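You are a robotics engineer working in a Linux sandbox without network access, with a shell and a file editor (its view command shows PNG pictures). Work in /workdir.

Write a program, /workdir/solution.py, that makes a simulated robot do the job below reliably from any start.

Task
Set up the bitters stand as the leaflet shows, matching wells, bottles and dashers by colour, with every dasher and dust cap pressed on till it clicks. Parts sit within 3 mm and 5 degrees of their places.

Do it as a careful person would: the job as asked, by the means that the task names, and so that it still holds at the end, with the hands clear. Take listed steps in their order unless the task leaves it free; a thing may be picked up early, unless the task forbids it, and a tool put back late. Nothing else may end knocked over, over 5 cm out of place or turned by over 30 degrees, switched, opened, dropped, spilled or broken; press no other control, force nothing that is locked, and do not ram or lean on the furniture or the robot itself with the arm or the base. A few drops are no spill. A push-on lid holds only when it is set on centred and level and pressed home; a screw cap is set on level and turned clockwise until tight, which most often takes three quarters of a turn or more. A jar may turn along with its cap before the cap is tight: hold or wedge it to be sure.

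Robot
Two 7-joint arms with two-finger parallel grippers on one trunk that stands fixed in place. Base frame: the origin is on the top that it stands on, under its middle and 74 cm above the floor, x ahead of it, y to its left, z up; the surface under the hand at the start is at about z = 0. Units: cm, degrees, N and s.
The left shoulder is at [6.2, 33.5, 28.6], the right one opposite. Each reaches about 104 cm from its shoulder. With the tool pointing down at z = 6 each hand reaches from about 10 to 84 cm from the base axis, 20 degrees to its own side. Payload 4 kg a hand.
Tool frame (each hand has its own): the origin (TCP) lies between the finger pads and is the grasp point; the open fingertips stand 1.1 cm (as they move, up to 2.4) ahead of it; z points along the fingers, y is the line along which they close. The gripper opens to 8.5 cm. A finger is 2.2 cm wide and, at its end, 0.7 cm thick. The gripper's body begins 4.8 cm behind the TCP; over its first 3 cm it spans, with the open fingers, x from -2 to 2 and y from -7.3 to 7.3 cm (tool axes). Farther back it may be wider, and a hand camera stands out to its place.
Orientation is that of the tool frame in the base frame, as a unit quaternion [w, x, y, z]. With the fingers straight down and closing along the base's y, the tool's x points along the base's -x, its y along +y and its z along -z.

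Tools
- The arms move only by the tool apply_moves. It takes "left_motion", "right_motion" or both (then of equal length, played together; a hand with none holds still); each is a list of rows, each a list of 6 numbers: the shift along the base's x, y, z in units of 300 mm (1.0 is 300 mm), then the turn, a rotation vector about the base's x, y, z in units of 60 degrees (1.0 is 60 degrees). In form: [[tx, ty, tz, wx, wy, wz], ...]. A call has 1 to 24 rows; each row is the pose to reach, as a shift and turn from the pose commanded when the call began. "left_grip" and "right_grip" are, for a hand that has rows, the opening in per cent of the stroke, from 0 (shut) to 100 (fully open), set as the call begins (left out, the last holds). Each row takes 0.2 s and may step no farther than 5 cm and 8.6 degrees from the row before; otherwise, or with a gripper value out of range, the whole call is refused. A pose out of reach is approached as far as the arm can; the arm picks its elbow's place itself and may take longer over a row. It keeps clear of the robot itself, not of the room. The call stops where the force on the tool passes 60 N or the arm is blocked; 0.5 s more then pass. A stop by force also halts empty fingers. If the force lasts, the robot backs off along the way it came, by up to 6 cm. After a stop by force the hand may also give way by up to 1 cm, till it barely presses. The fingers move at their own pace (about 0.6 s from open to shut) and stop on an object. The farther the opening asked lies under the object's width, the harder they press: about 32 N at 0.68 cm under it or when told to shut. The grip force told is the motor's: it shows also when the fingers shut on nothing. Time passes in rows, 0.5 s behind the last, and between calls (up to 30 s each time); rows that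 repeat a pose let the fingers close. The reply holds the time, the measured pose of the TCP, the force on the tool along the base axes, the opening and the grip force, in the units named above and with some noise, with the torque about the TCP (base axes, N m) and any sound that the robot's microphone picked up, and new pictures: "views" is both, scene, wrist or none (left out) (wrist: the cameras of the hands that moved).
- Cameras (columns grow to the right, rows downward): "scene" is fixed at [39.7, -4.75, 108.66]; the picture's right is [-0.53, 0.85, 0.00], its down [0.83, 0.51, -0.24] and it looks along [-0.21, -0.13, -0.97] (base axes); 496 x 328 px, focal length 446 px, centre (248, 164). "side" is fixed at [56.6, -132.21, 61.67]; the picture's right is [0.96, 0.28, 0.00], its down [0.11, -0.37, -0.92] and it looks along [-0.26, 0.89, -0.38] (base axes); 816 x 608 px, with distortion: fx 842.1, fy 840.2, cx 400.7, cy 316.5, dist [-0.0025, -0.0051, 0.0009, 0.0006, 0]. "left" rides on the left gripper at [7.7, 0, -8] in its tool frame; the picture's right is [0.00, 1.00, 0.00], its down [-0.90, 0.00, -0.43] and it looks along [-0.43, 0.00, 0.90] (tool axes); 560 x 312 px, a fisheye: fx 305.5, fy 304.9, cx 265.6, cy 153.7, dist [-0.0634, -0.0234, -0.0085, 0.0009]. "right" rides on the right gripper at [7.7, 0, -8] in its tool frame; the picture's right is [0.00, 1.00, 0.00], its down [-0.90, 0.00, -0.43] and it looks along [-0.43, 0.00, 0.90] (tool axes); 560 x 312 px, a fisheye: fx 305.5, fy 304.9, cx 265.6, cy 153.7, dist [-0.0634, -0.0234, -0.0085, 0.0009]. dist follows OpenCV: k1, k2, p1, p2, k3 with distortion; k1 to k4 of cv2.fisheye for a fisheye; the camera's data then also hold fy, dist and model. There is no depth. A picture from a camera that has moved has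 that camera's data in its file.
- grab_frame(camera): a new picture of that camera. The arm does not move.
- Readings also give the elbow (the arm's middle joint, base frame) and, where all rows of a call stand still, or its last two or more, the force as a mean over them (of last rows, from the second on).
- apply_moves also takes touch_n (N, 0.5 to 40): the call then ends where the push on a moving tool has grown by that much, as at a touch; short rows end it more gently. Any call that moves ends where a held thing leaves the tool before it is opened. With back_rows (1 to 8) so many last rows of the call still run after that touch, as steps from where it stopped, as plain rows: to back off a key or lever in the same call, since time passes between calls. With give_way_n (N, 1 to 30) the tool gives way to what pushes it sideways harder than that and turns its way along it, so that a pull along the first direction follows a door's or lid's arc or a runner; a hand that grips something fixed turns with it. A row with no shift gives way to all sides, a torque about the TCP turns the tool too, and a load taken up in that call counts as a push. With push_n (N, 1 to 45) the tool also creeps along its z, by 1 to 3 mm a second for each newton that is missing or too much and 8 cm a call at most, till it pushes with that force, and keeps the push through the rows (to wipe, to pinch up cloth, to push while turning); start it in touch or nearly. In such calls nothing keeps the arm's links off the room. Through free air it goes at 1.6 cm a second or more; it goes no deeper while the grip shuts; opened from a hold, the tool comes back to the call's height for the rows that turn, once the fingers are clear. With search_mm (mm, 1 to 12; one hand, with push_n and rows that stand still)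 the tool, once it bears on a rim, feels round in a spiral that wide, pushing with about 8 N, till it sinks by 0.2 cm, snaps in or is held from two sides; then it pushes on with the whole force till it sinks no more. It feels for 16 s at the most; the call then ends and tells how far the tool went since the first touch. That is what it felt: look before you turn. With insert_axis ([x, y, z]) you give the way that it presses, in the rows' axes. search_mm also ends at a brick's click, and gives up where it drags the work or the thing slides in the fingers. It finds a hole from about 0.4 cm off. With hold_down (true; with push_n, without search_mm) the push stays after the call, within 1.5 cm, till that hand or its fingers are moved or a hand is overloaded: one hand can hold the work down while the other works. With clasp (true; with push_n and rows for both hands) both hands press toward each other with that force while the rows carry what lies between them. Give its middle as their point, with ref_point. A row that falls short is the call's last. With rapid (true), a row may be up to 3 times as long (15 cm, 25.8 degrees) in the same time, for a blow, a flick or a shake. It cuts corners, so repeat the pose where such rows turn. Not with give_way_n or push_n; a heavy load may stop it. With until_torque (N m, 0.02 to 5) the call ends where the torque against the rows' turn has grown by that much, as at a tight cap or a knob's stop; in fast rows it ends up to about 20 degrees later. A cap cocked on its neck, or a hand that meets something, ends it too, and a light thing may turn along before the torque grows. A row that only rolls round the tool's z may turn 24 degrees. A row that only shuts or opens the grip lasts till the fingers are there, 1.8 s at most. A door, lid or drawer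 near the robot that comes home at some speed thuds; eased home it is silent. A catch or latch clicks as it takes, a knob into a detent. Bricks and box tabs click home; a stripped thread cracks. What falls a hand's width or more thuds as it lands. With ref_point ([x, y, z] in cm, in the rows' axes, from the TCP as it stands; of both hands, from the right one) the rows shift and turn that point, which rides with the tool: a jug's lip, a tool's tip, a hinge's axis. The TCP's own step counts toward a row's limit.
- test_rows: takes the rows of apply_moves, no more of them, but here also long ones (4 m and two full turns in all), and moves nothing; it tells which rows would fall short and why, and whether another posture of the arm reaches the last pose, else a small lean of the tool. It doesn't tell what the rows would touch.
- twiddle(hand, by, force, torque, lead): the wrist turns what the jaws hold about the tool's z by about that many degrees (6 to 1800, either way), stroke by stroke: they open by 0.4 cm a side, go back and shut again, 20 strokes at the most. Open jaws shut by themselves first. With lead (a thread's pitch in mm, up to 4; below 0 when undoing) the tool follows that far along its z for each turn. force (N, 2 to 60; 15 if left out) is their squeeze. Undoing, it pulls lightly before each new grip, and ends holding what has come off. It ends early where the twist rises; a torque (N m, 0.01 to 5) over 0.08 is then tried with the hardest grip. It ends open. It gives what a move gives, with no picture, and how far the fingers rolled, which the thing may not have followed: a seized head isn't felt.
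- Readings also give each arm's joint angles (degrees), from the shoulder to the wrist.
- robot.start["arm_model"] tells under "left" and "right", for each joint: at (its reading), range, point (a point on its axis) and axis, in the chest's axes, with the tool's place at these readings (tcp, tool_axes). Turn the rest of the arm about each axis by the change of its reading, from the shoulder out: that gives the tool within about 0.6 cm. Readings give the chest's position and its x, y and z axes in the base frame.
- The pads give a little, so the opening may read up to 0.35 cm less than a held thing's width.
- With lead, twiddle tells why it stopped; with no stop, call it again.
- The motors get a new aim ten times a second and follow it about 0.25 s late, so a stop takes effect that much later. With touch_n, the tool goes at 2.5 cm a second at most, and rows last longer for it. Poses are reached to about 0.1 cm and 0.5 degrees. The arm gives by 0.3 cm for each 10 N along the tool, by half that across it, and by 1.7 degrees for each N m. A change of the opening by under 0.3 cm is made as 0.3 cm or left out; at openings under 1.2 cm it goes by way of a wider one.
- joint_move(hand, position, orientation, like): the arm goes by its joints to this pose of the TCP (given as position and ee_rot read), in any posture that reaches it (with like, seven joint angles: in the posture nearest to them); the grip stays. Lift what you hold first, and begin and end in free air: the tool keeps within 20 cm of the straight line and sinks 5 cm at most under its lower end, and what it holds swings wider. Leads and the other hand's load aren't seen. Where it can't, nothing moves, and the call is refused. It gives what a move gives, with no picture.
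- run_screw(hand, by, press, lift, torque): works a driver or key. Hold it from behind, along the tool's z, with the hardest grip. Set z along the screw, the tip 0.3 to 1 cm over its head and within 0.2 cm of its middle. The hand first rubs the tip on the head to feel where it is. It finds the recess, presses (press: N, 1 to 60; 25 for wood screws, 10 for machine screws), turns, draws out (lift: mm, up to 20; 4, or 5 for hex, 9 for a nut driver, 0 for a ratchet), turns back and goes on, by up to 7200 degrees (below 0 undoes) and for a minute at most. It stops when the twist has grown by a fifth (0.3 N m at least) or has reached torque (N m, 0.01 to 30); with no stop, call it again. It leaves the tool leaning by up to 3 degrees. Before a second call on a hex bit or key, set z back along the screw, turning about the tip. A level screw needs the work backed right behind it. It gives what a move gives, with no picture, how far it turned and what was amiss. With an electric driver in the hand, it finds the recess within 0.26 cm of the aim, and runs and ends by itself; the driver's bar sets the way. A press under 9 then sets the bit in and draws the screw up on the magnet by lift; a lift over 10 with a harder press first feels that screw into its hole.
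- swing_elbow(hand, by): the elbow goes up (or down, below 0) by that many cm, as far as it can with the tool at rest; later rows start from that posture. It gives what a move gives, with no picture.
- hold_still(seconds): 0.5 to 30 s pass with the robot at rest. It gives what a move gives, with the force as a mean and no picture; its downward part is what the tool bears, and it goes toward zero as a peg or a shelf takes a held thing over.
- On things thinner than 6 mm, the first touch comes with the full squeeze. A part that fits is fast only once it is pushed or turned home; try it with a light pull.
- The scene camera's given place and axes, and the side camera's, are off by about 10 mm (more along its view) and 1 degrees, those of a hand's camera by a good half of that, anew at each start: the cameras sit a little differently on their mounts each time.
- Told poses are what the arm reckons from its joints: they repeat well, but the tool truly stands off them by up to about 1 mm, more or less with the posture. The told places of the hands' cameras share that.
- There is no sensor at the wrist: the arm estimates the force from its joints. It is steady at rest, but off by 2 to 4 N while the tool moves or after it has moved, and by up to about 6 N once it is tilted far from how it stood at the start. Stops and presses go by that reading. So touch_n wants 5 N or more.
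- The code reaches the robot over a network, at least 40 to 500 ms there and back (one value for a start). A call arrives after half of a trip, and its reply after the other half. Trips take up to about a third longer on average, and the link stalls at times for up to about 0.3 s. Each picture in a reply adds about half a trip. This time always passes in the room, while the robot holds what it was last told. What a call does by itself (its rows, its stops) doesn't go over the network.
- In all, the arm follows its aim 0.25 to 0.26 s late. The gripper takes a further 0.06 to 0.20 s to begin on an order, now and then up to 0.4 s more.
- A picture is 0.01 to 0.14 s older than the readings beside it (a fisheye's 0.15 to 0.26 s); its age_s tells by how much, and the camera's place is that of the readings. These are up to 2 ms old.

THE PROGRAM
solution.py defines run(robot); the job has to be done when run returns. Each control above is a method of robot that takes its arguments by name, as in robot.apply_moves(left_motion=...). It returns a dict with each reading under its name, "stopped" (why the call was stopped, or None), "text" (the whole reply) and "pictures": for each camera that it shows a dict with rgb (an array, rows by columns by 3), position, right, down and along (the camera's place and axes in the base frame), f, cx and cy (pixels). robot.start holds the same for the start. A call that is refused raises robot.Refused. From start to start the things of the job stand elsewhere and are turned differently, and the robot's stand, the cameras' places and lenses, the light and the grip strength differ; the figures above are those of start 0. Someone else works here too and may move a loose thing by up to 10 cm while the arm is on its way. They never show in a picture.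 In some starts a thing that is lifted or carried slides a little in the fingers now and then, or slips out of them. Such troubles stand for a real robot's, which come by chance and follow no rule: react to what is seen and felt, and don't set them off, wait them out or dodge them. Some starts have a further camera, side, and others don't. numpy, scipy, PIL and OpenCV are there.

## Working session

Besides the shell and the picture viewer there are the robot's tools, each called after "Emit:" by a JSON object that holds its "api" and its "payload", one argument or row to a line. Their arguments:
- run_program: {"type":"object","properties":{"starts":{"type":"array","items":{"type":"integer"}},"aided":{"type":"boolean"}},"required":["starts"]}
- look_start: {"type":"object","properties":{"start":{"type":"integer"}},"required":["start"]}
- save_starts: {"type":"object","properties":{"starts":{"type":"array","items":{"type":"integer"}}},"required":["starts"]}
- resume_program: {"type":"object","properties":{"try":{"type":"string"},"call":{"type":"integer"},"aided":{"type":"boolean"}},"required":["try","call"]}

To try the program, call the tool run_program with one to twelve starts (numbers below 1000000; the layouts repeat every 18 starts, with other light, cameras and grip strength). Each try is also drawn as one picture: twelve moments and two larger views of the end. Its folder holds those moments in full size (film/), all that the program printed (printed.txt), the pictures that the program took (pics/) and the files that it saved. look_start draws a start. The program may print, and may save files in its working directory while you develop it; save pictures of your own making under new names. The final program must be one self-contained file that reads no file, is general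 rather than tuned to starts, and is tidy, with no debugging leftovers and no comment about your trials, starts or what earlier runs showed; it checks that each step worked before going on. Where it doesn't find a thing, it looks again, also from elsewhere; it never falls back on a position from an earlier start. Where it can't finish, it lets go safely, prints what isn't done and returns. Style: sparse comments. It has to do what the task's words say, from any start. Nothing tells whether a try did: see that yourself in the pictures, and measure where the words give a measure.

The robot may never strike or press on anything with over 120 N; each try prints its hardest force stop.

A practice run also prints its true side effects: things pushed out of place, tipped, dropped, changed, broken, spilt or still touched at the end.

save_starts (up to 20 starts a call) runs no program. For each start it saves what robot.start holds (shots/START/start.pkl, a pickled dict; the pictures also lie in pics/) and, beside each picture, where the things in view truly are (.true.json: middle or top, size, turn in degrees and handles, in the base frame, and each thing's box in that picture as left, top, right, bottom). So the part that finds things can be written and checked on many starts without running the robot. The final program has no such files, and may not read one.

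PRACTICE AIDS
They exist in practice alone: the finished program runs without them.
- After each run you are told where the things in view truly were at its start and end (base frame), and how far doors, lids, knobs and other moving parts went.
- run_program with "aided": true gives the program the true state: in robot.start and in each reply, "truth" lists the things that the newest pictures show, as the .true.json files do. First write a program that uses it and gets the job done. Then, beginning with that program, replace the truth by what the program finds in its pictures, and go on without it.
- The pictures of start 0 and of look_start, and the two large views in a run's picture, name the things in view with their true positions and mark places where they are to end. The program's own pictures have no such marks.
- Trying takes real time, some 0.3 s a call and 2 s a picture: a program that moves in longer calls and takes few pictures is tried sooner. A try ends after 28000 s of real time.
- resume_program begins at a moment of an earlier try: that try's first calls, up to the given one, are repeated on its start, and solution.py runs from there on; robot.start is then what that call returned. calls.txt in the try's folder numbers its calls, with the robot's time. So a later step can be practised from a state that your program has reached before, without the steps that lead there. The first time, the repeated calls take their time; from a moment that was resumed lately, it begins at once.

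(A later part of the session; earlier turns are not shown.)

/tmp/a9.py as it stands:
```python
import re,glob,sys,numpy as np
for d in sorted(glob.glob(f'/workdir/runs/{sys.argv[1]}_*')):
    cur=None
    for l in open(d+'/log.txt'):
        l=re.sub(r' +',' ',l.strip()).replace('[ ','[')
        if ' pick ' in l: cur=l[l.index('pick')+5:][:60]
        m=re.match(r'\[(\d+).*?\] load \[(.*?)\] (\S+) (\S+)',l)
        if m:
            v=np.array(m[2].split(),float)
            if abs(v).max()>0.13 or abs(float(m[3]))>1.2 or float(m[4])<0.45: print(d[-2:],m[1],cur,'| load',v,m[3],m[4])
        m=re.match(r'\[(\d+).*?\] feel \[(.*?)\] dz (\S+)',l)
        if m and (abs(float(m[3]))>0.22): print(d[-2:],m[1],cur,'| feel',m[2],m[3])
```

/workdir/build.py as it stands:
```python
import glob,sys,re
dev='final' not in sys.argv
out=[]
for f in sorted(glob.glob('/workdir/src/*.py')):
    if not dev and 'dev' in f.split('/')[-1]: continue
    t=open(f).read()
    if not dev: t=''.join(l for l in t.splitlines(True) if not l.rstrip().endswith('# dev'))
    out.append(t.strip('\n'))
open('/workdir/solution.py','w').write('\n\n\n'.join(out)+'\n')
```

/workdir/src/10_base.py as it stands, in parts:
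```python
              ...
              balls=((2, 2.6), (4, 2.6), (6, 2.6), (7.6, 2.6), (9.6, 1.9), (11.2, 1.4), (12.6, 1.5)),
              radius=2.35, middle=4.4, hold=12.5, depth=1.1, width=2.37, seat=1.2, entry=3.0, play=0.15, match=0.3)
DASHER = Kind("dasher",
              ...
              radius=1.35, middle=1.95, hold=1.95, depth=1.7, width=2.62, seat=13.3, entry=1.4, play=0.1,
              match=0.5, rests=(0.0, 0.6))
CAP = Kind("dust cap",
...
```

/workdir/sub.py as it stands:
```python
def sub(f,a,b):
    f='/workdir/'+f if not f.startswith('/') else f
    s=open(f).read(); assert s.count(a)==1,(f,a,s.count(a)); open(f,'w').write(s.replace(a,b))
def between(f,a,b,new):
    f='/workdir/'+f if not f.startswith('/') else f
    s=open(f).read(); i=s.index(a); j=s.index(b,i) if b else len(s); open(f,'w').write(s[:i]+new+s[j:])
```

```bash
cd /workdir && python3 - <<'EOF'
from sub import *
sub('src/10_base.py',"match=0.3)","match=0.2)")
sub('src/10_base.py',"match=0.5, rests","match=0.45, rests")
EOF
sleep 60; cat /tmp/t11.out | cut -c1-260; pgrep -f t11
```

```text
18 t14 80 l0/9.9 l-30/9.5 r0/9.9 r0/10.7 l0/9.7 l0/11.1 r0/9.6 r-15/10.2 r0/10.9 r0/10.9 r0/10.6 r0/11.0
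19 t15 68 r0/10.9 r-15/10.2 r0/10.9 r0/11.0 l0/10.1 l0/10.7 l-15/10.3 l0/11.1 l-15/10.3 l-15/10.3 l0/10.4 l0/11.1
20 t15 78 r0/11.0 r0/10.9 r0/10.9 r0/11.0 l-15/9.2 l0/11.1 l-15/9.1 l0/11.1 l0/11.1 l-15/10.3 l-15/9.3 l0/10.7
21 t17 82 r0/11.1 r-15/10.3 r-30/8.7 r0/10.7 l0/9.7 l0/11.1 [r-30>60 [ 50 -34] ] r0/10.0 l0/10.1 l0/11.0 l-15/9.6 r-15/8.9 r-15/10.2
22 t15 80 r0/11.1 r0/11.1 r-30/9.3 r0/11.1 l0/10.1 l-15/9.7 l0/10.8 l0/11.1 l0/11.1 l0/10.3 l0/11.1 l-15/10.0
23 t13 80 r-30/9.4 l0/9.3 l-30/9.5 l-15/10.3 l0/11.1 l0/11.1 l0/10.7 l0/11.1 l0/10.8 l0/11.1 l0/11.1 l0/10.6
24 t14 238 r0/10.9 l0/10.1 l-30/9.1 l-15/10.2 l0/10.8 l-15/10.3 l0/11.1 l-30/7.8 l-15/10.3 l0/11.1 l0/11.1 l0/10.7
25 t16 96 r0/11.1 r-15/10.1 r0/10.4 r0/10.7 l0/10.1 l0/11.1 [l-15>-105 [18  4] lie] [r-45>45 [17 11] ] l-15/10.3 l0/11.1 l0/10.2 l0/10.9 l-15/10.3 l0/11.1
26 t13 82 r0/11.1 r-15/10.3 r-15/9.5 r-15/10.3 l-15/9.2 l0/11.1 [r-30>60 [ 49 -43] ] r0/10.0 r-15/10.2 r-15/9.9 r-15/10.2 r-15/10.2 r-15/10.2
27 t13 76 r-30/9.6 l0/9.3 l-15/10.1 l-30/9.5 l-15/10.2 l-15/10.2 l0/11.1 l-15/10.3 l0/11.1 l0/11.1 l0/10.9 l0/10.9
28 t13 20 r0/10.6 r-15/10.3 l0/10.1 l0/11.1 l0/11.0 l0/10.4 l-15/10.3 [r-30>60 [ 43 -18] ] l0/11.1 r0/9.9 r0/10.6 r-15/9.8 l0/9.5
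29 t12 74 r0/10.9 r0/11.0 r-30/9.4 r-15/10.2 l0/9.9 l0/10.6 l-30/9.4 l-15/10.2 l0/11.1 l0/10.4 l0/10.2 l-30/9.3
30 t16 494 r0/11.1 r0/11.0 r0/10.9 r0/10.7 [l0>-90 [ 21 -11] lie] [r-45>45 [21  3] ] r0/10.8 [l0>-90 [ 21 -11] lie] [r-45>45 [21  3] ] r0/10.8 r-15/10.1 l-15/9.0 r-15/9.2 r-15/10.2 r-15/10.0 r-15/10.1
31 t12 82 r0/11.0 r-30/9.6 r-30/9.4 r0/11.1 r-15/10.2 r-15/10.0 r-30/9.5 r-15/10.3 r-15/10.2 r-15/10.2 r-15/10.2 r0/10.4
32 t15 252 r0/11.1 r-30/9.6 r-30/9.3 r-15/10.1 r-15/10.1 r-15/10.0 [l-15>-105 [ 27 -27] lie] [r-45>45 [ 46 -17] ] r0/11.1 r-15/10.3 r-15/10.3 r-15/10.3 r0/9.9 r0/10.3
33 t12 82 r0/10.9 r0/11.0 r-30/9.1 r0/11.0 l-15/8.0 l0/11.1 l0/10.4 l0/11.1 l0/10.7 l-15/10.3 l0/10.9 l-30/9.6
34 t12 68 r-15/10.1 r0/11.1 r-15/9.8 r0/11.1 r-15/10.2 r0/11.0 l-15/8.7 l-15/10.2 l0/10.7 l-15/10.3 l0/11.1 l-15/10.3
35 t17 2 r-15/10.2 r0/11.1 l0/10.1 l0/10.5 l-30/9.4 [r30>120 [ 38 -10] lie] [r-45>45 [ 38 -10] ] l0/11.1 l-15/9.8 [r45>135 [ 38 -10] lie] [r-45>45 [ 38 -10] ] l0/11.1 l0/10.5 l-30/9.6 l-15/9.8 l0/10.2
```

```bash
cd /workdir && python3 build.py
```

```text
(no output)
```

Emit:
{"api": "run_program", "payload": {
  "starts": [36,38,40,41,43,44,46,48,50,53]
}}

```text
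start 36: the program ran to its end; ended at 831 s after 458 calls; force stops 0; side effects: none; picture: runs/028_start36/film.png
truly, at the start (base frame, cm): bitters stand middle [27.5, -4.1, 2.1], turned -44.0 degrees; red bitters bottle middle [7.2, -8.4, 6.8], turned -96.0 degrees; green bitters bottle middle [11.7, 20.4, 6.8], turned 31.0 degrees; yellow bitters bottle middle [1.3, 13.4, 6.8], turned 135.0 degrees; purple bitters bottle middle [10.0, 0.2, 6.8], turned -137.0 degrees; red dasher middle [32.5, -21.8, 3.0], turned 101.0 degrees; dust cap middle [48.5, -25.8, 1.1], turned 154.0 degrees; green dasher middle [19.8, -18.5, 3.0], turned -2.0 degrees; dust cap middle [45.3, -19.9, 1.1], turned 112.0 degrees; yellow dasher middle [40.1, -47.6, 3.0], turned 103.0 degrees; dust cap middle [44.3, -24.4, 1.1], turned 92.0 degrees; purple dasher middle [32.8, -29.6, 3.6], turned 135.0 degrees; dust cap middle [53.0, -26.5, 1.1], turned 146.0 degrees; white button middle [53.6, -51.1, 0.9], turned -45.0 degrees; red button middle [57.5, -54.9, 0.9], turned -45.0 degrees; yellow button middle [61.4, -58.8, 0.9], turned -45.0 degrees
truly, at the end (base frame, cm): bitters stand middle [27.5, -4.1, 2.1], turned -44.0 degrees; red bitters bottle middle [19.7, 3.6, 8.0], turned -96.0 degrees; green bitters bottle middle [25.0, -1.6, 8.0], turned 31.0 degrees; yellow bitters bottle middle [30.2, -6.7, 8.0], turned 135.0 degrees; purple bitters bottle middle [35.5, -12.0, 8.0], turned -136.0 degrees; red dasher middle [19.7, 3.6, 16.3], turned 101.0 degrees; dust cap middle [19.7, 3.6, 18.9], turned -146.0 degrees; green dasher middle [25.0, -1.6, 16.3], turned -2.0 degrees; dust cap middle [25.0, -1.6, 18.9], turned 112.0 degrees; yellow dasher middle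 [30.2, -6.7, 16.3], turned 103.0 degrees; dust cap middle [30.2, -6.7, 18.9], turned 92.0 degrees; purple dasher middle [35.5, -12.0, 16.3], turned 135.0 degrees; dust cap middle [35.5, -12.0, 18.9], turned 147.0 degrees
[458] end: home 12, sim 831s real 1214s cpu 83s

start 38: the program ran to its end; ended at 882 s after 541 calls; force stops 0; side effects: none; picture: runs/028_start38/film.png
truly, at the start (base frame, cm): bitters stand middle [39.9, -2.1, 2.1], turned 90.0 degrees; red bitters bottle middle [28.3, 5.6, 6.8], turned 19.0 degrees; green bitters bottle middle [36.5, 23.6, 6.8], turned -39.0 degrees; yellow bitters bottle middle [14.8, 20.4, 6.8], turned 63.0 degrees; purple bitters bottle middle [24.5, 15.8, 6.8], turned 35.0 degrees; red dasher middle [8.7, -20.8, 3.0], turned 108.0 degrees; dust cap middle [27.3, -16.0, 1.1], turned 77.0 degrees; green dasher middle [25.3, -7.5, 3.0], turned 15.0 degrees; dust cap middle [42.8, -31.2, 1.1], turned 54.0 degrees; yellow dasher middle [15.6, -32.7, 3.0], turned -167.0 degrees; dust cap middle [41.0, -20.5, 1.1], turned 104.0 degrees; purple dasher middle [16.2, -13.3, 3.0], turned 33.0 degrees; dust cap middle [33.3, -29.2, 1.1], turned -86.0 degrees; leaflet middle [58.6, -5.5, 13.3], turned -85.0 degrees; drying block middle [22.3, -27.0, 1.0], turned -90.0 degrees; nozzle middle [36.3, -58.6, 2.5], turned 172.0 degrees
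truly, at the end (base frame, cm): bitters stand middle [39.9, -2.1, 2.1], turned 90.0 degrees; red bitters bottle middle [39.9, -13.2, 8.0], turned 19.0 degrees; green bitters bottle middle [39.9, -5.7, 8.0], turned -40.0 degrees; yellow bitters bottle middle [39.9, 1.5, 8.0], turned 62.0 degrees; purple bitters bottle middle [40.0, 9.0, 8.0], turned 34.0 degrees; red dasher middle [39.9, -13.2, 16.3], turned 124.0 degrees; dust cap middle [39.9, -13.2, 18.9], turned 78.0 degrees; green dasher middle [39.9, -5.7, 16.3], turned 13.0 degrees; dust cap middle [39.9, 1.5, 18.9], turned 69.0 degrees; yellow dasher middle [39.9, 1.5, 16.3], turned -122.0 degrees; dust cap middle [40.0, 9.0, 18.9], turned 104.0 degrees; purple dasher middle [40.0, 9.0, 16.3], turned 46.0 degrees; dust cap middle [39.9, -5.7, 18.9], turned -87.0 degrees
[310] Setback: the right arm did not get there: it fell short.
[357] The purple dasher was pressed firmly, but no click was heard.
[541] end: home 12, sim 882s real 1491s cpu 97s

start 40: the program ran to its end; ended at 899 s after 481 calls; force stops 0; side effects: none; picture: runs/028_start40/film.png
truly, at the start (base frame, cm): bitters stand middle [42.1, 0.7, 2.1], turned 93.0 degrees; red bitters bottle middle [18.2, 7.3, 6.8], turned 58.0 degrees; green bitters bottle middle [23.0, 21.3, 6.8], turned -77.0 degrees; yellow bitters bottle middle [27.4, 41.7, 6.8], turned 47.0 degrees; purple bitters bottle middle [29.9, 13.8, 6.8], turned 83.0 degrees; red dasher middle [16.5, -18.7, 3.0], turned -88.0 degrees; dust cap middle [27.6, -12.9, 1.1], turned -13.0 degrees; green dasher middle [11.0, 6.8, 3.0], turned -71.0 degrees; dust cap middle [44.8, -18.6, 1.1], turned 43.0 degrees; yellow dasher middle [28.3, -28.5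, 3.0], turned -99.0 degrees; dust cap middle [32.9, -10.2, 1.1], turned 83.0 degrees; purple dasher middle [27.5, -2.6, 3.0], turned 49.0 degrees; dust cap middle [42.6, -32.9, 1.1], turned -53.0 degrees; leaflet middle [59.1, 3.9, 13.3], turned -92.0 degrees; nozzle middle [36.3, -48.6, 2.5], turned 172.0 degrees; nozzle rest middle [36.3, -49.5, 0.7], turned -90.0 degrees
truly, at the end (base frame, cm): bitters stand middle [42.1, 0.7, 2.1], turned 93.0 degrees; red bitters bottle middle [42.8, -10.4, 8.0], turned 52.0 degrees; green bitters bottle middle [42.4, -3.0, 8.0], turned -77.0 degrees; yellow bitters bottle middle [41.9, 4.4, 8.0], turned 47.0 degrees; purple bitters bottle middle [41.5, 11.9, 8.0], turned 87.0 degrees; red dasher middle [42.8, -10.4, 16.3], turned -87.0 degrees; dust cap middle [42.8, -10.4, 18.9], turned -14.0 degrees; green dasher middle [42.4, -3.0, 16.3], turned -71.0 degrees; dust cap middle [41.9, 4.4, 18.9], turned 42.0 degrees; yellow dasher middle [41.9, 4.4, 16.3], turned -145.0 degrees; dust cap middle [42.4, -3.0, 18.9], turned 84.0 degrees; purple dasher middle [41.5, 11.9, 16.3], turned 49.0 degrees; dust cap middle [41.5, 11.9, 18.9], turned -53.0 degrees
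[481] end: home 12, sim 899s real 1406s cpu 90s

start 41: the program ran to its end; ended at 722 s after 451 calls; force stops 0; side effects: none; picture: runs/028_start41/film.png
truly, at the start (base frame, cm): bitters stand middle [39.4, 5.3, 2.1], turned -88.0 degrees; red bitters bottle middle [15.6, 29.6, 6.8], turned -131.0 degrees; green bitters bottle middle [32.8, 44.6, 6.8], turned -107.0 degrees; yellow bitters bottle middle [24.2, 38.2, 6.8], turned -70.0 degrees; purple bitters bottle middle [27.2, 16.2, 6.8], turned 5.0 degrees; red dasher middle [12.4, -10.7, 3.0], turned 161.0 degrees; dust cap middle [40.9, -22.3, 1.1], turned 98.0 degrees; green dasher middle [29.2, -7.1, 3.0], turned 142.0 degrees; dust cap middle [30.1, -15.6, 1.1], turned 93.0 degrees; yellow dasher middle [13.4, -21.2, 3.0], turned -20.0 degrees; dust cap middle [35.9, -21.6, 1.1], turned -171.0 degrees; purple dasher middle [30.6, -0.1, 3.0], turned -82.0 degrees; dust cap middle [48.1, -20.5, 1.1], turned 171.0 degrees; leaflet middle [59.3, 8.4, 13.3], turned -85.0 degrees; nozzle middle [36.3, -48.6, 2.5], turned 172.0 degrees; drying block middle [22.3, -17.0, 1.0], turned -90.0 degrees
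truly, at the end (base frame, cm): bitters stand middle [39.4, 5.3, 2.1], turned -88.0 degrees; red bitters bottle middle [39.1, 16.4, 8.0], turned -115.0 degrees; green bitters bottle middle [39.2, 8.9, 8.0], turned -107.0 degrees; yellow bitters bottle middle [39.4, 1.6, 8.0], turned -100.0 degrees; purple bitters bottle middle [39.8, -5.9, 8.0], turned 5.0 degrees; red dasher middle [39.1, 16.4, 16.3], turned 161.0 degrees; dust cap middle [39.4, 1.6, 18.9], turned 98.0 degrees; green dasher middle [39.2, 8.9, 16.3], turned 157.0 degrees; dust cap middle [39.1, 16.4, 18.9], turned 93.0 degrees; yellow dasher middle [39.4, 1.6, 16.3], turned -20.0 degrees; dust cap middle [39.2, 8.9, 18.9], turned -171.0 degrees; purple dasher middle [39.8, -5.9, 16.3], turned -82.0 degrees; dust cap middle [39.8, -5.9, 18.9], turned 171.0 degrees
[451] end: home 12, sim 722s real 1142s cpu 85s

start 43: the program ran to its end; ended at 1581 s after 1024 calls; force stops 0; side effects: none; picture: runs/028_start43/film.png
truly, at the start (base frame, cm): bitters stand middle [31.6, -3.4, 2.1], turned -94.0 degrees; red bitters bottle middle [8.6, 9.1, 6.8], turned -8.0 degrees; green bitters bottle middle [31.4, 35.1, 6.8], turned -18.0 degrees; yellow bitters bottle middle [20.6, 30.7, 6.8], turned 70.0 degrees; purple bitters bottle middle [27.2, 19.2, 6.8], turned 111.0 degrees; red dasher middle [22.3, -19.9, 3.6], turned 90.0 degrees; dust cap middle [38.9, -14.1, 1.1], turned -127.0 degrees; green dasher middle [15.9, -8.5, 3.0], turned 96.0 degrees; dust cap middle [28.6, -24.4, 1.1], turned -123.0 degrees; yellow dasher middle [13.8, -28.1, 1.3], turned -97.0 degrees; dust cap middle [51.4, -16.2, 1.1], turned 70.0 degrees; purple dasher middle [13.3, -15.4,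 3.0], turned -148.0 degrees; dust cap middle [43.6, -19.3, 1.1], turned 83.0 degrees; leaflet middle [49.7, 15.0, 13.3], turned -91.0 degrees; nozzle middle [36.3, -48.6, 2.5], turned 172.0 degrees; drying block middle [22.3, -17.0, 1.0], turned -90.0 degrees
truly, at the end (base frame, cm): bitters stand middle [31.6, -3.4, 2.1], turned -94.0 degrees; red bitters bottle middle [32.3, 7.7, 8.0], turned -23.0 degrees; green bitters bottle middle [31.9, 0.3, 8.0], turned -18.0 degrees; yellow bitters bottle middle [31.3, -7.1, 8.0], turned 70.0 degrees; purple bitters bottle middle [30.8, -14.6, 8.0], turned 111.0 degrees; red dasher middle [32.3, 7.7, 16.3], turned 90.0 degrees; dust cap middle [30.8, -14.6, 18.9], turned -126.0 degrees; green dasher middle [31.9, 0.3, 16.3], turned 81.0 degrees; dust cap middle [31.9, 0.3, 18.9], turned -124.0 degrees; yellow dasher middle [31.3, -7.1, 16.3], turned 9.0 degrees; dust cap middle [31.3, -7.1, 18.9], turned 70.0 degrees; purple dasher middle [30.8, -14.6, 16.3], turned -150.0 degrees; dust cap middle [32.3, 7.7, 18.9], turned 83.0 degrees
[316] Setback: the spot for the yellow dasher is not free.
[393] Setback: the spot for the yellow dasher is not free.
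[430] Setback: the right arm did not get there: it fell short.
[685] Setback: the yellow dasher is not between the fingers.
[763] The green dasher was pressed firmly, but no click was heard.
[1024] end: home 12, sim 1581s real 1919s cpu 151s

start 44: the program ran to its end; ended at 715 s after 465 calls; force stops 0; side effects: none; picture: runs/028_start44/film.png
truly, at the start (base frame, cm): bitters stand middle [36.4, -9.4, 2.1], turned -102.0 degrees; red bitters bottle middle [18.0, 12.1, 6.8], turned 101.0 degrees; green bitters bottle middle [33.4, 29.5, 6.8], turned -2.0 degrees; yellow bitters bottle middle [18.2, 35.0, 6.8], turned -16.0 degrees; purple bitters bottle middle [34.4, 17.0, 6.8], turned 136.0 degrees; red dasher middle [18.4, -26.3, 3.0], turned -15.0 degrees; dust cap middle [36.5, -27.6, 1.1], turned -44.0 degrees; green dasher middle [25.0, -3.9, 3.0], turned 141.0 degrees; dust cap middle [37.8, -38.3, 1.1], turned -34.0 degrees; yellow dasher middle [28.3, -46.4, 1.3], turned -163.0 degrees; dust cap middle [42.0, -28.9, 1.1], turned 108.0 degrees; purple dasher middle [22.5, -15.0, 3.0], turned 16.0 degrees; dust cap middle [45.3, -32.9, 1.1], turned -133.0 degrees; leaflet middle [61.3, -7.9, 13.3], turned -92.0 degrees; nozzle middle [36.3, -58.6, 2.5], turned 172.0 degrees; nozzle rest middle [36.3, -59.5, 0.7], turned -90.0 degrees
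truly, at the end (base frame, cm): bitters stand middle [36.4, -9.4, 2.1], turned -102.0 degrees; red bitters bottle middle [38.8, 1.5, 8.0], turned 100.0 degrees; green bitters bottle middle [37.3, -5.7, 8.0], turned -2.0 degrees; yellow bitters bottle middle [35.7, -13.1, 8.0], turned 40.0 degrees; purple bitters bottle middle [34.1, -20.3, 8.0], turned 121.0 degrees; red dasher middle [38.8, 1.5, 16.3], turned 0.0 degrees; dust cap middle [34.1, -20.3, 18.9], turned -11.0 degrees; green dasher middle [37.3, -5.7, 16.3], turned 142.0 degrees; dust cap middle [35.7, -13.1, 18.9], turned -35.0 degrees; yellow dasher middle [35.7, -13.1, 16.3], turned 27.0 degrees; dust cap middle [37.3, -5.7, 18.9], turned 108.0 degrees; purple dasher middle [34.1, -20.3, 16.3], turned 16.0 degrees; dust cap middle [38.8, 1.5, 18.9], turned -134.0 degrees
[465] end: home 12, sim 715s real 1119s cpu 79s

start 46: the program ran to its end; ended at 785 s after 508 calls; force stops 0; side effects: none; picture: runs/028_start46/film.png
truly, at the start (base frame, cm): bitters stand middle [41.2, 7.2, 2.1], turned -8.0 degrees; red bitters bottle middle [26.0, -12.1, 6.8], turned 8.0 degrees; green bitters bottle middle [12.8, -8.4, 6.8], turned -126.0 degrees; yellow bitters bottle middle [8.0, -16.7, 6.8], turned 73.0 degrees; purple bitters bottle middle [15.3, -0.1, 6.8], turned 12.0 degrees; red dasher middle [50.2, -5.4, 3.6], turned 178.0 degrees; dust cap middle [57.5, -10.7, 1.1], turned -100.0 degrees; green dasher middle [55.1, -15.1, 3.0], turned 94.0 degrees; dust cap middle [63.7, -0.7, 1.1], turned 155.0 degrees; yellow dasher middle [64.2, -8.8, 3.0], turned 72.0 degrees; dust cap middle [67.7, 10.6, 1.1], turned -14.0 degrees; purple dasher middle [43.2, -14.7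, 1.4], turned 2.0 degrees; dust cap middle [71.3, 19.1, 1.1], turned 106.0 degrees; leaflet middle [42.3, 28.0, 13.3], turned 11.0 degrees; drying block middle [47.3, -5.3, 1.0], turned -2.0 degrees
truly, at the end (base frame, cm): bitters stand middle [41.2, 7.2, 2.1], turned -8.0 degrees; red bitters bottle middle [30.3, 8.8, 8.0], turned 8.0 degrees; green bitters bottle middle [37.6, 7.8, 8.0], turned -140.0 degrees; yellow bitters bottle middle [45.0, 6.7, 8.0], turned 72.0 degrees; purple bitters bottle middle [52.3, 5.7, 8.0], turned 10.0 degrees; red dasher middle [30.3, 8.8, 16.3], turned 177.0 degrees; dust cap middle [30.3, 8.8, 18.9], turned -101.0 degrees; green dasher middle [37.6, 7.8, 16.3], turned 94.0 degrees; dust cap middle [37.6, 7.8, 18.9], turned 156.0 degrees; yellow dasher middle [45.0, 6.7, 16.3], turned 41.0 degrees; dust cap middle [45.0, 6.7, 18.9], turned 1.0 degrees; purple dasher middle [52.3, 5.7, 16.3], turned 146.0 degrees; dust cap middle [52.3, 5.7, 18.9], turned 105.0 degrees
[508] end: home 12, sim 784s real 1195s cpu 76s

start 48: the program ran to its end; ended at 950 s after 590 calls; force stops 0; side effects: none; picture: runs/028_start48/film.png
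truly, at the start (base frame, cm): bitters stand middle [36.0, -15.5, 2.1], turned -84.0 degrees; red bitters bottle middle [11.7, 5.8, 6.8], turned -86.0 degrees; green bitters bottle middle [39.8, 22.5, 6.8], turned -61.0 degrees; yellow bitters bottle middle [12.2, 18.0, 6.8], turned 106.0 degrees; purple bitters bottle middle [26.1, 5.0, 6.8], turned 4.0 degrees; red dasher middle [26.3, -32.8, 1.4], turned -92.0 degrees; dust cap middle [32.9, -41.8, 1.1], turned 75.0 degrees; green dasher middle [28.1, -21.2, 1.4], turned -60.0 degrees; dust cap middle [38.8, -39.7, 1.1], turned 58.0 degrees; yellow dasher middle [28.7, -37.6, 3.0], turned 50.0 degrees; dust cap middle [46.2, -44.7, 1.1], turned -178.0 degrees; purple dasher middle [18.6, -29.4, 3.6], turned 86.0 degrees; dust cap middle [27.3, -49.2, 1.1], turned -24.0 degrees; leaflet middle [56.3, -20.4, 13.3], turned -90.0 degrees; nozzle middle [36.3, -68.6, 2.5], turned 172.0 degrees; blue button middle [27.6, -64.0, 0.9], turned -90.0 degrees
truly, at the end (base frame, cm): bitters stand middle [36.0, -15.5, 2.1], turned -84.0 degrees; red bitters bottle middle [34.9, -4.5, 8.0], turned -85.0 degrees; green bitters bottle middle [35.6, -11.9, 8.0], turned -60.0 degrees; yellow bitters bottle middle [36.4, -19.3, 8.0], turned 107.0 degrees; purple bitters bottle middle [37.2, -26.6, 8.0], turned 5.0 degrees; red dasher middle [34.9, -4.5, 16.3], turned -88.0 degrees; dust cap middle [34.9, -4.5, 18.9], turned 75.0 degrees; green dasher middle [35.6, -11.9, 16.3], turned -132.0 degrees; dust cap middle [36.4, -19.3, 18.9], turned 58.0 degrees; yellow dasher middle [36.4, -19.3, 16.3], turned 51.0 degrees; dust cap middle [37.2, -26.6, 18.9], turned -115.0 degrees; purple dasher middle [37.2, -26.6, 16.3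], turned 86.0 degrees; dust cap middle [35.6, -11.9, 18.9], turned -18.0 degrees
[288] Setback: the spot for the red dasher is not free.
[590] end: home 12, sim 950s real 1520s cpu 85s

start 50: the program ran to its end; ended at 887 s after 516 calls; force stops 0; side effects: none; picture: runs/028_start50/film.png
truly, at the start (base frame, cm): bitters stand middle [32.0, 11.8, 2.1], turned 89.0 degrees; red bitters bottle middle [2.7, 18.4, 6.8], turned 31.0 degrees; green bitters bottle middle [31.9, 39.0, 6.8], turned -139.0 degrees; yellow bitters bottle middle [23.2, 41.7, 6.8], turned -53.0 degrees; purple bitters bottle middle [12.8, 23.0, 6.8], turned 136.0 degrees; red dasher middle [15.1, -15.3, 3.6], turned 84.0 degrees; dust cap middle [35.6, -20.4, 1.1], turned 148.0 degrees; green dasher middle [9.7, 5.4, 3.0], turned 82.0 degrees; dust cap middle [26.4, -12.7, 1.1], turned -126.0 degrees; yellow dasher middle [16.5, -29.4, 1.3], turned 173.0 degrees; dust cap middle [24.4, -3.5, 1.1], turned 68.0 degrees; purple dasher middle [15.7, -9.5, 3.6], turned 84.0 degrees; dust cap middle [35.9, -11.4, 1.1], turned 168.0 degrees; leaflet middle [49.1, 15.7, 13.3], turned -85.0 degrees; nozzle middle [31.3, -43.6, 2.5], turned 172.0 degrees; nozzle rest middle [31.3, -44.5, 0.7], turned -90.0 degrees
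truly, at the end (base frame, cm): bitters stand middle [32.0, 11.8, 2.1], turned 89.0 degrees; red bitters bottle middle [32.0, 0.8, 8.0], turned 31.0 degrees; green bitters bottle middle [32.0, 8.2, 8.0], turned -155.0 degrees; yellow bitters bottle middle [32.1, 15.5, 8.0], turned -38.0 degrees; purple bitters bottle middle [32.3, 22.9, 8.0], turned 136.0 degrees; red dasher middle [32.0, 0.8, 16.3], turned 84.0 degrees; dust cap middle [35.6, -20.4, 1.1], turned 148.0 degrees; green dasher middle [32.0, 8.2, 16.3], turned 82.0 degrees; dust cap middle [26.4, -12.7, 1.1], turned -126.0 degrees; yellow dasher middle [13.3, -38.7, 1.4], turned 171.0 degrees; dust cap middle [24.4, -3.5, 1.1], turned 68.0 degrees; purple dasher middle [32.3, 22.9, 16.3], turned 9.0 degrees; dust cap middle [35.9, -11.4, 1.1], turned 168.0 degrees
[315] Setback: the fingers did not close on the yellow dasher.
[353] Setback: no dasher is within reach.
[387] Setback: no dasher is within reach.
[472] Setback: no dasher is within reach.
[513] Setback: no dasher is within reach.
[516] Not done: the dasher for the yellow well.
[516] Not done: the dust cap for the red well.
[516] Not done: the dust cap for the green well.
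[516] Not done: the dust cap for the yellow well.
[516] Not done: the dust cap for the purple well.
[516] end: home 7, sim 887s real 1320s cpu 105s

start 53: the program ran to its end; ended at 1120 s after 716 calls; force stops 0; side effects: none; picture: runs/028_start53/film.png
truly, at the start (base frame, cm): bitters stand middle [47.4, 5.0, 2.1], turned 4.0 degrees; red bitters bottle middle [27.7, -24.5, 6.8], turned -80.0 degrees; green bitters bottle middle [11.4, 5.1, 6.8], turned 90.0 degrees; yellow bitters bottle middle [6.2, -15.6, 6.8], turned -166.0 degrees; purple bitters bottle middle [25.4, 9.7, 6.8], turned 126.0 degrees; red dasher middle [74.9, -4.7, 3.0], turned -14.0 degrees; dust cap middle [54.2, -2.5, 1.1], turned -120.0 degrees; green dasher middle [50.5, -2.6, 1.3], turned 2.0 degrees; dust cap middle [76.3, 0.6, 1.1], turned 148.0 degrees; yellow dasher middle [68.5, -9.2, 3.6], turned -173.0 degrees; dust cap middle [70.6, -2.9, 1.1], turned -76.0 degrees; purple dasher middle [56.0, -2.9, 1.3], turned -1.0 degrees; dust cap middle [71.8, 9.2, 1.1], turned -129.0 degrees; leaflet middle [46.5, 28.1, 13.3], turned 0.0 degrees; drying block middle [59.9, -10.2, 1.0], turned 7.0 degrees
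truly, at the end (base frame, cm): bitters stand middle [47.4, 5.0, 2.1], turned 4.0 degrees; red bitters bottle middle [36.4, 4.2, 8.0], turned -79.0 degrees; green bitters bottle middle [43.6, 4.7, 8.0], turned 90.0 degrees; yellow bitters bottle middle [51.1, 5.3, 8.0], turned -165.0 degrees; purple bitters bottle middle [58.5, 5.9, 8.0], turned 121.0 degrees; red dasher middle [36.4, 4.2, 16.3], turned -17.0 degrees; dust cap middle [36.4, 4.2, 18.9], turned -114.0 degrees; green dasher middle [43.6, 4.7, 16.3], turned -19.0 degrees; dust cap middle [58.5, 5.9, 18.9], turned 148.0 degrees; yellow dasher middle [51.1, 5.3, 16.3], turned 174.0 degrees; dust cap middle [43.6, 4.7, 18.9], turned -79.0 degrees; purple dasher middle [58.5, 5.9, 16.3], turned -8.0 degrees; dust cap middle [51.1, 5.3, 18.9], turned -129.0 degrees
[204] Setback: the green bottle slipped out of the fingers.
[609] Setback: no dust cap is within reach.
[642] Setback: no dust cap is within reach.
[716] end: home 12, sim 1120s real 1584s cpu 114s
```

```bash
cd /workdir && wc -l src/*.py
```

```text
  189 src/10_base.py
  173 src/20_arm.py
  104 src/30_picture.py
  176 src/35_fixtures.py
  172 src/37_parts.py
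  147 src/40_room.py
   86 src/45_routes.py
  141 src/50_plans.py
  119 src/55_eyes.py
  351 src/60_job.py
   67 src/90_dev.py
 1725 total
```

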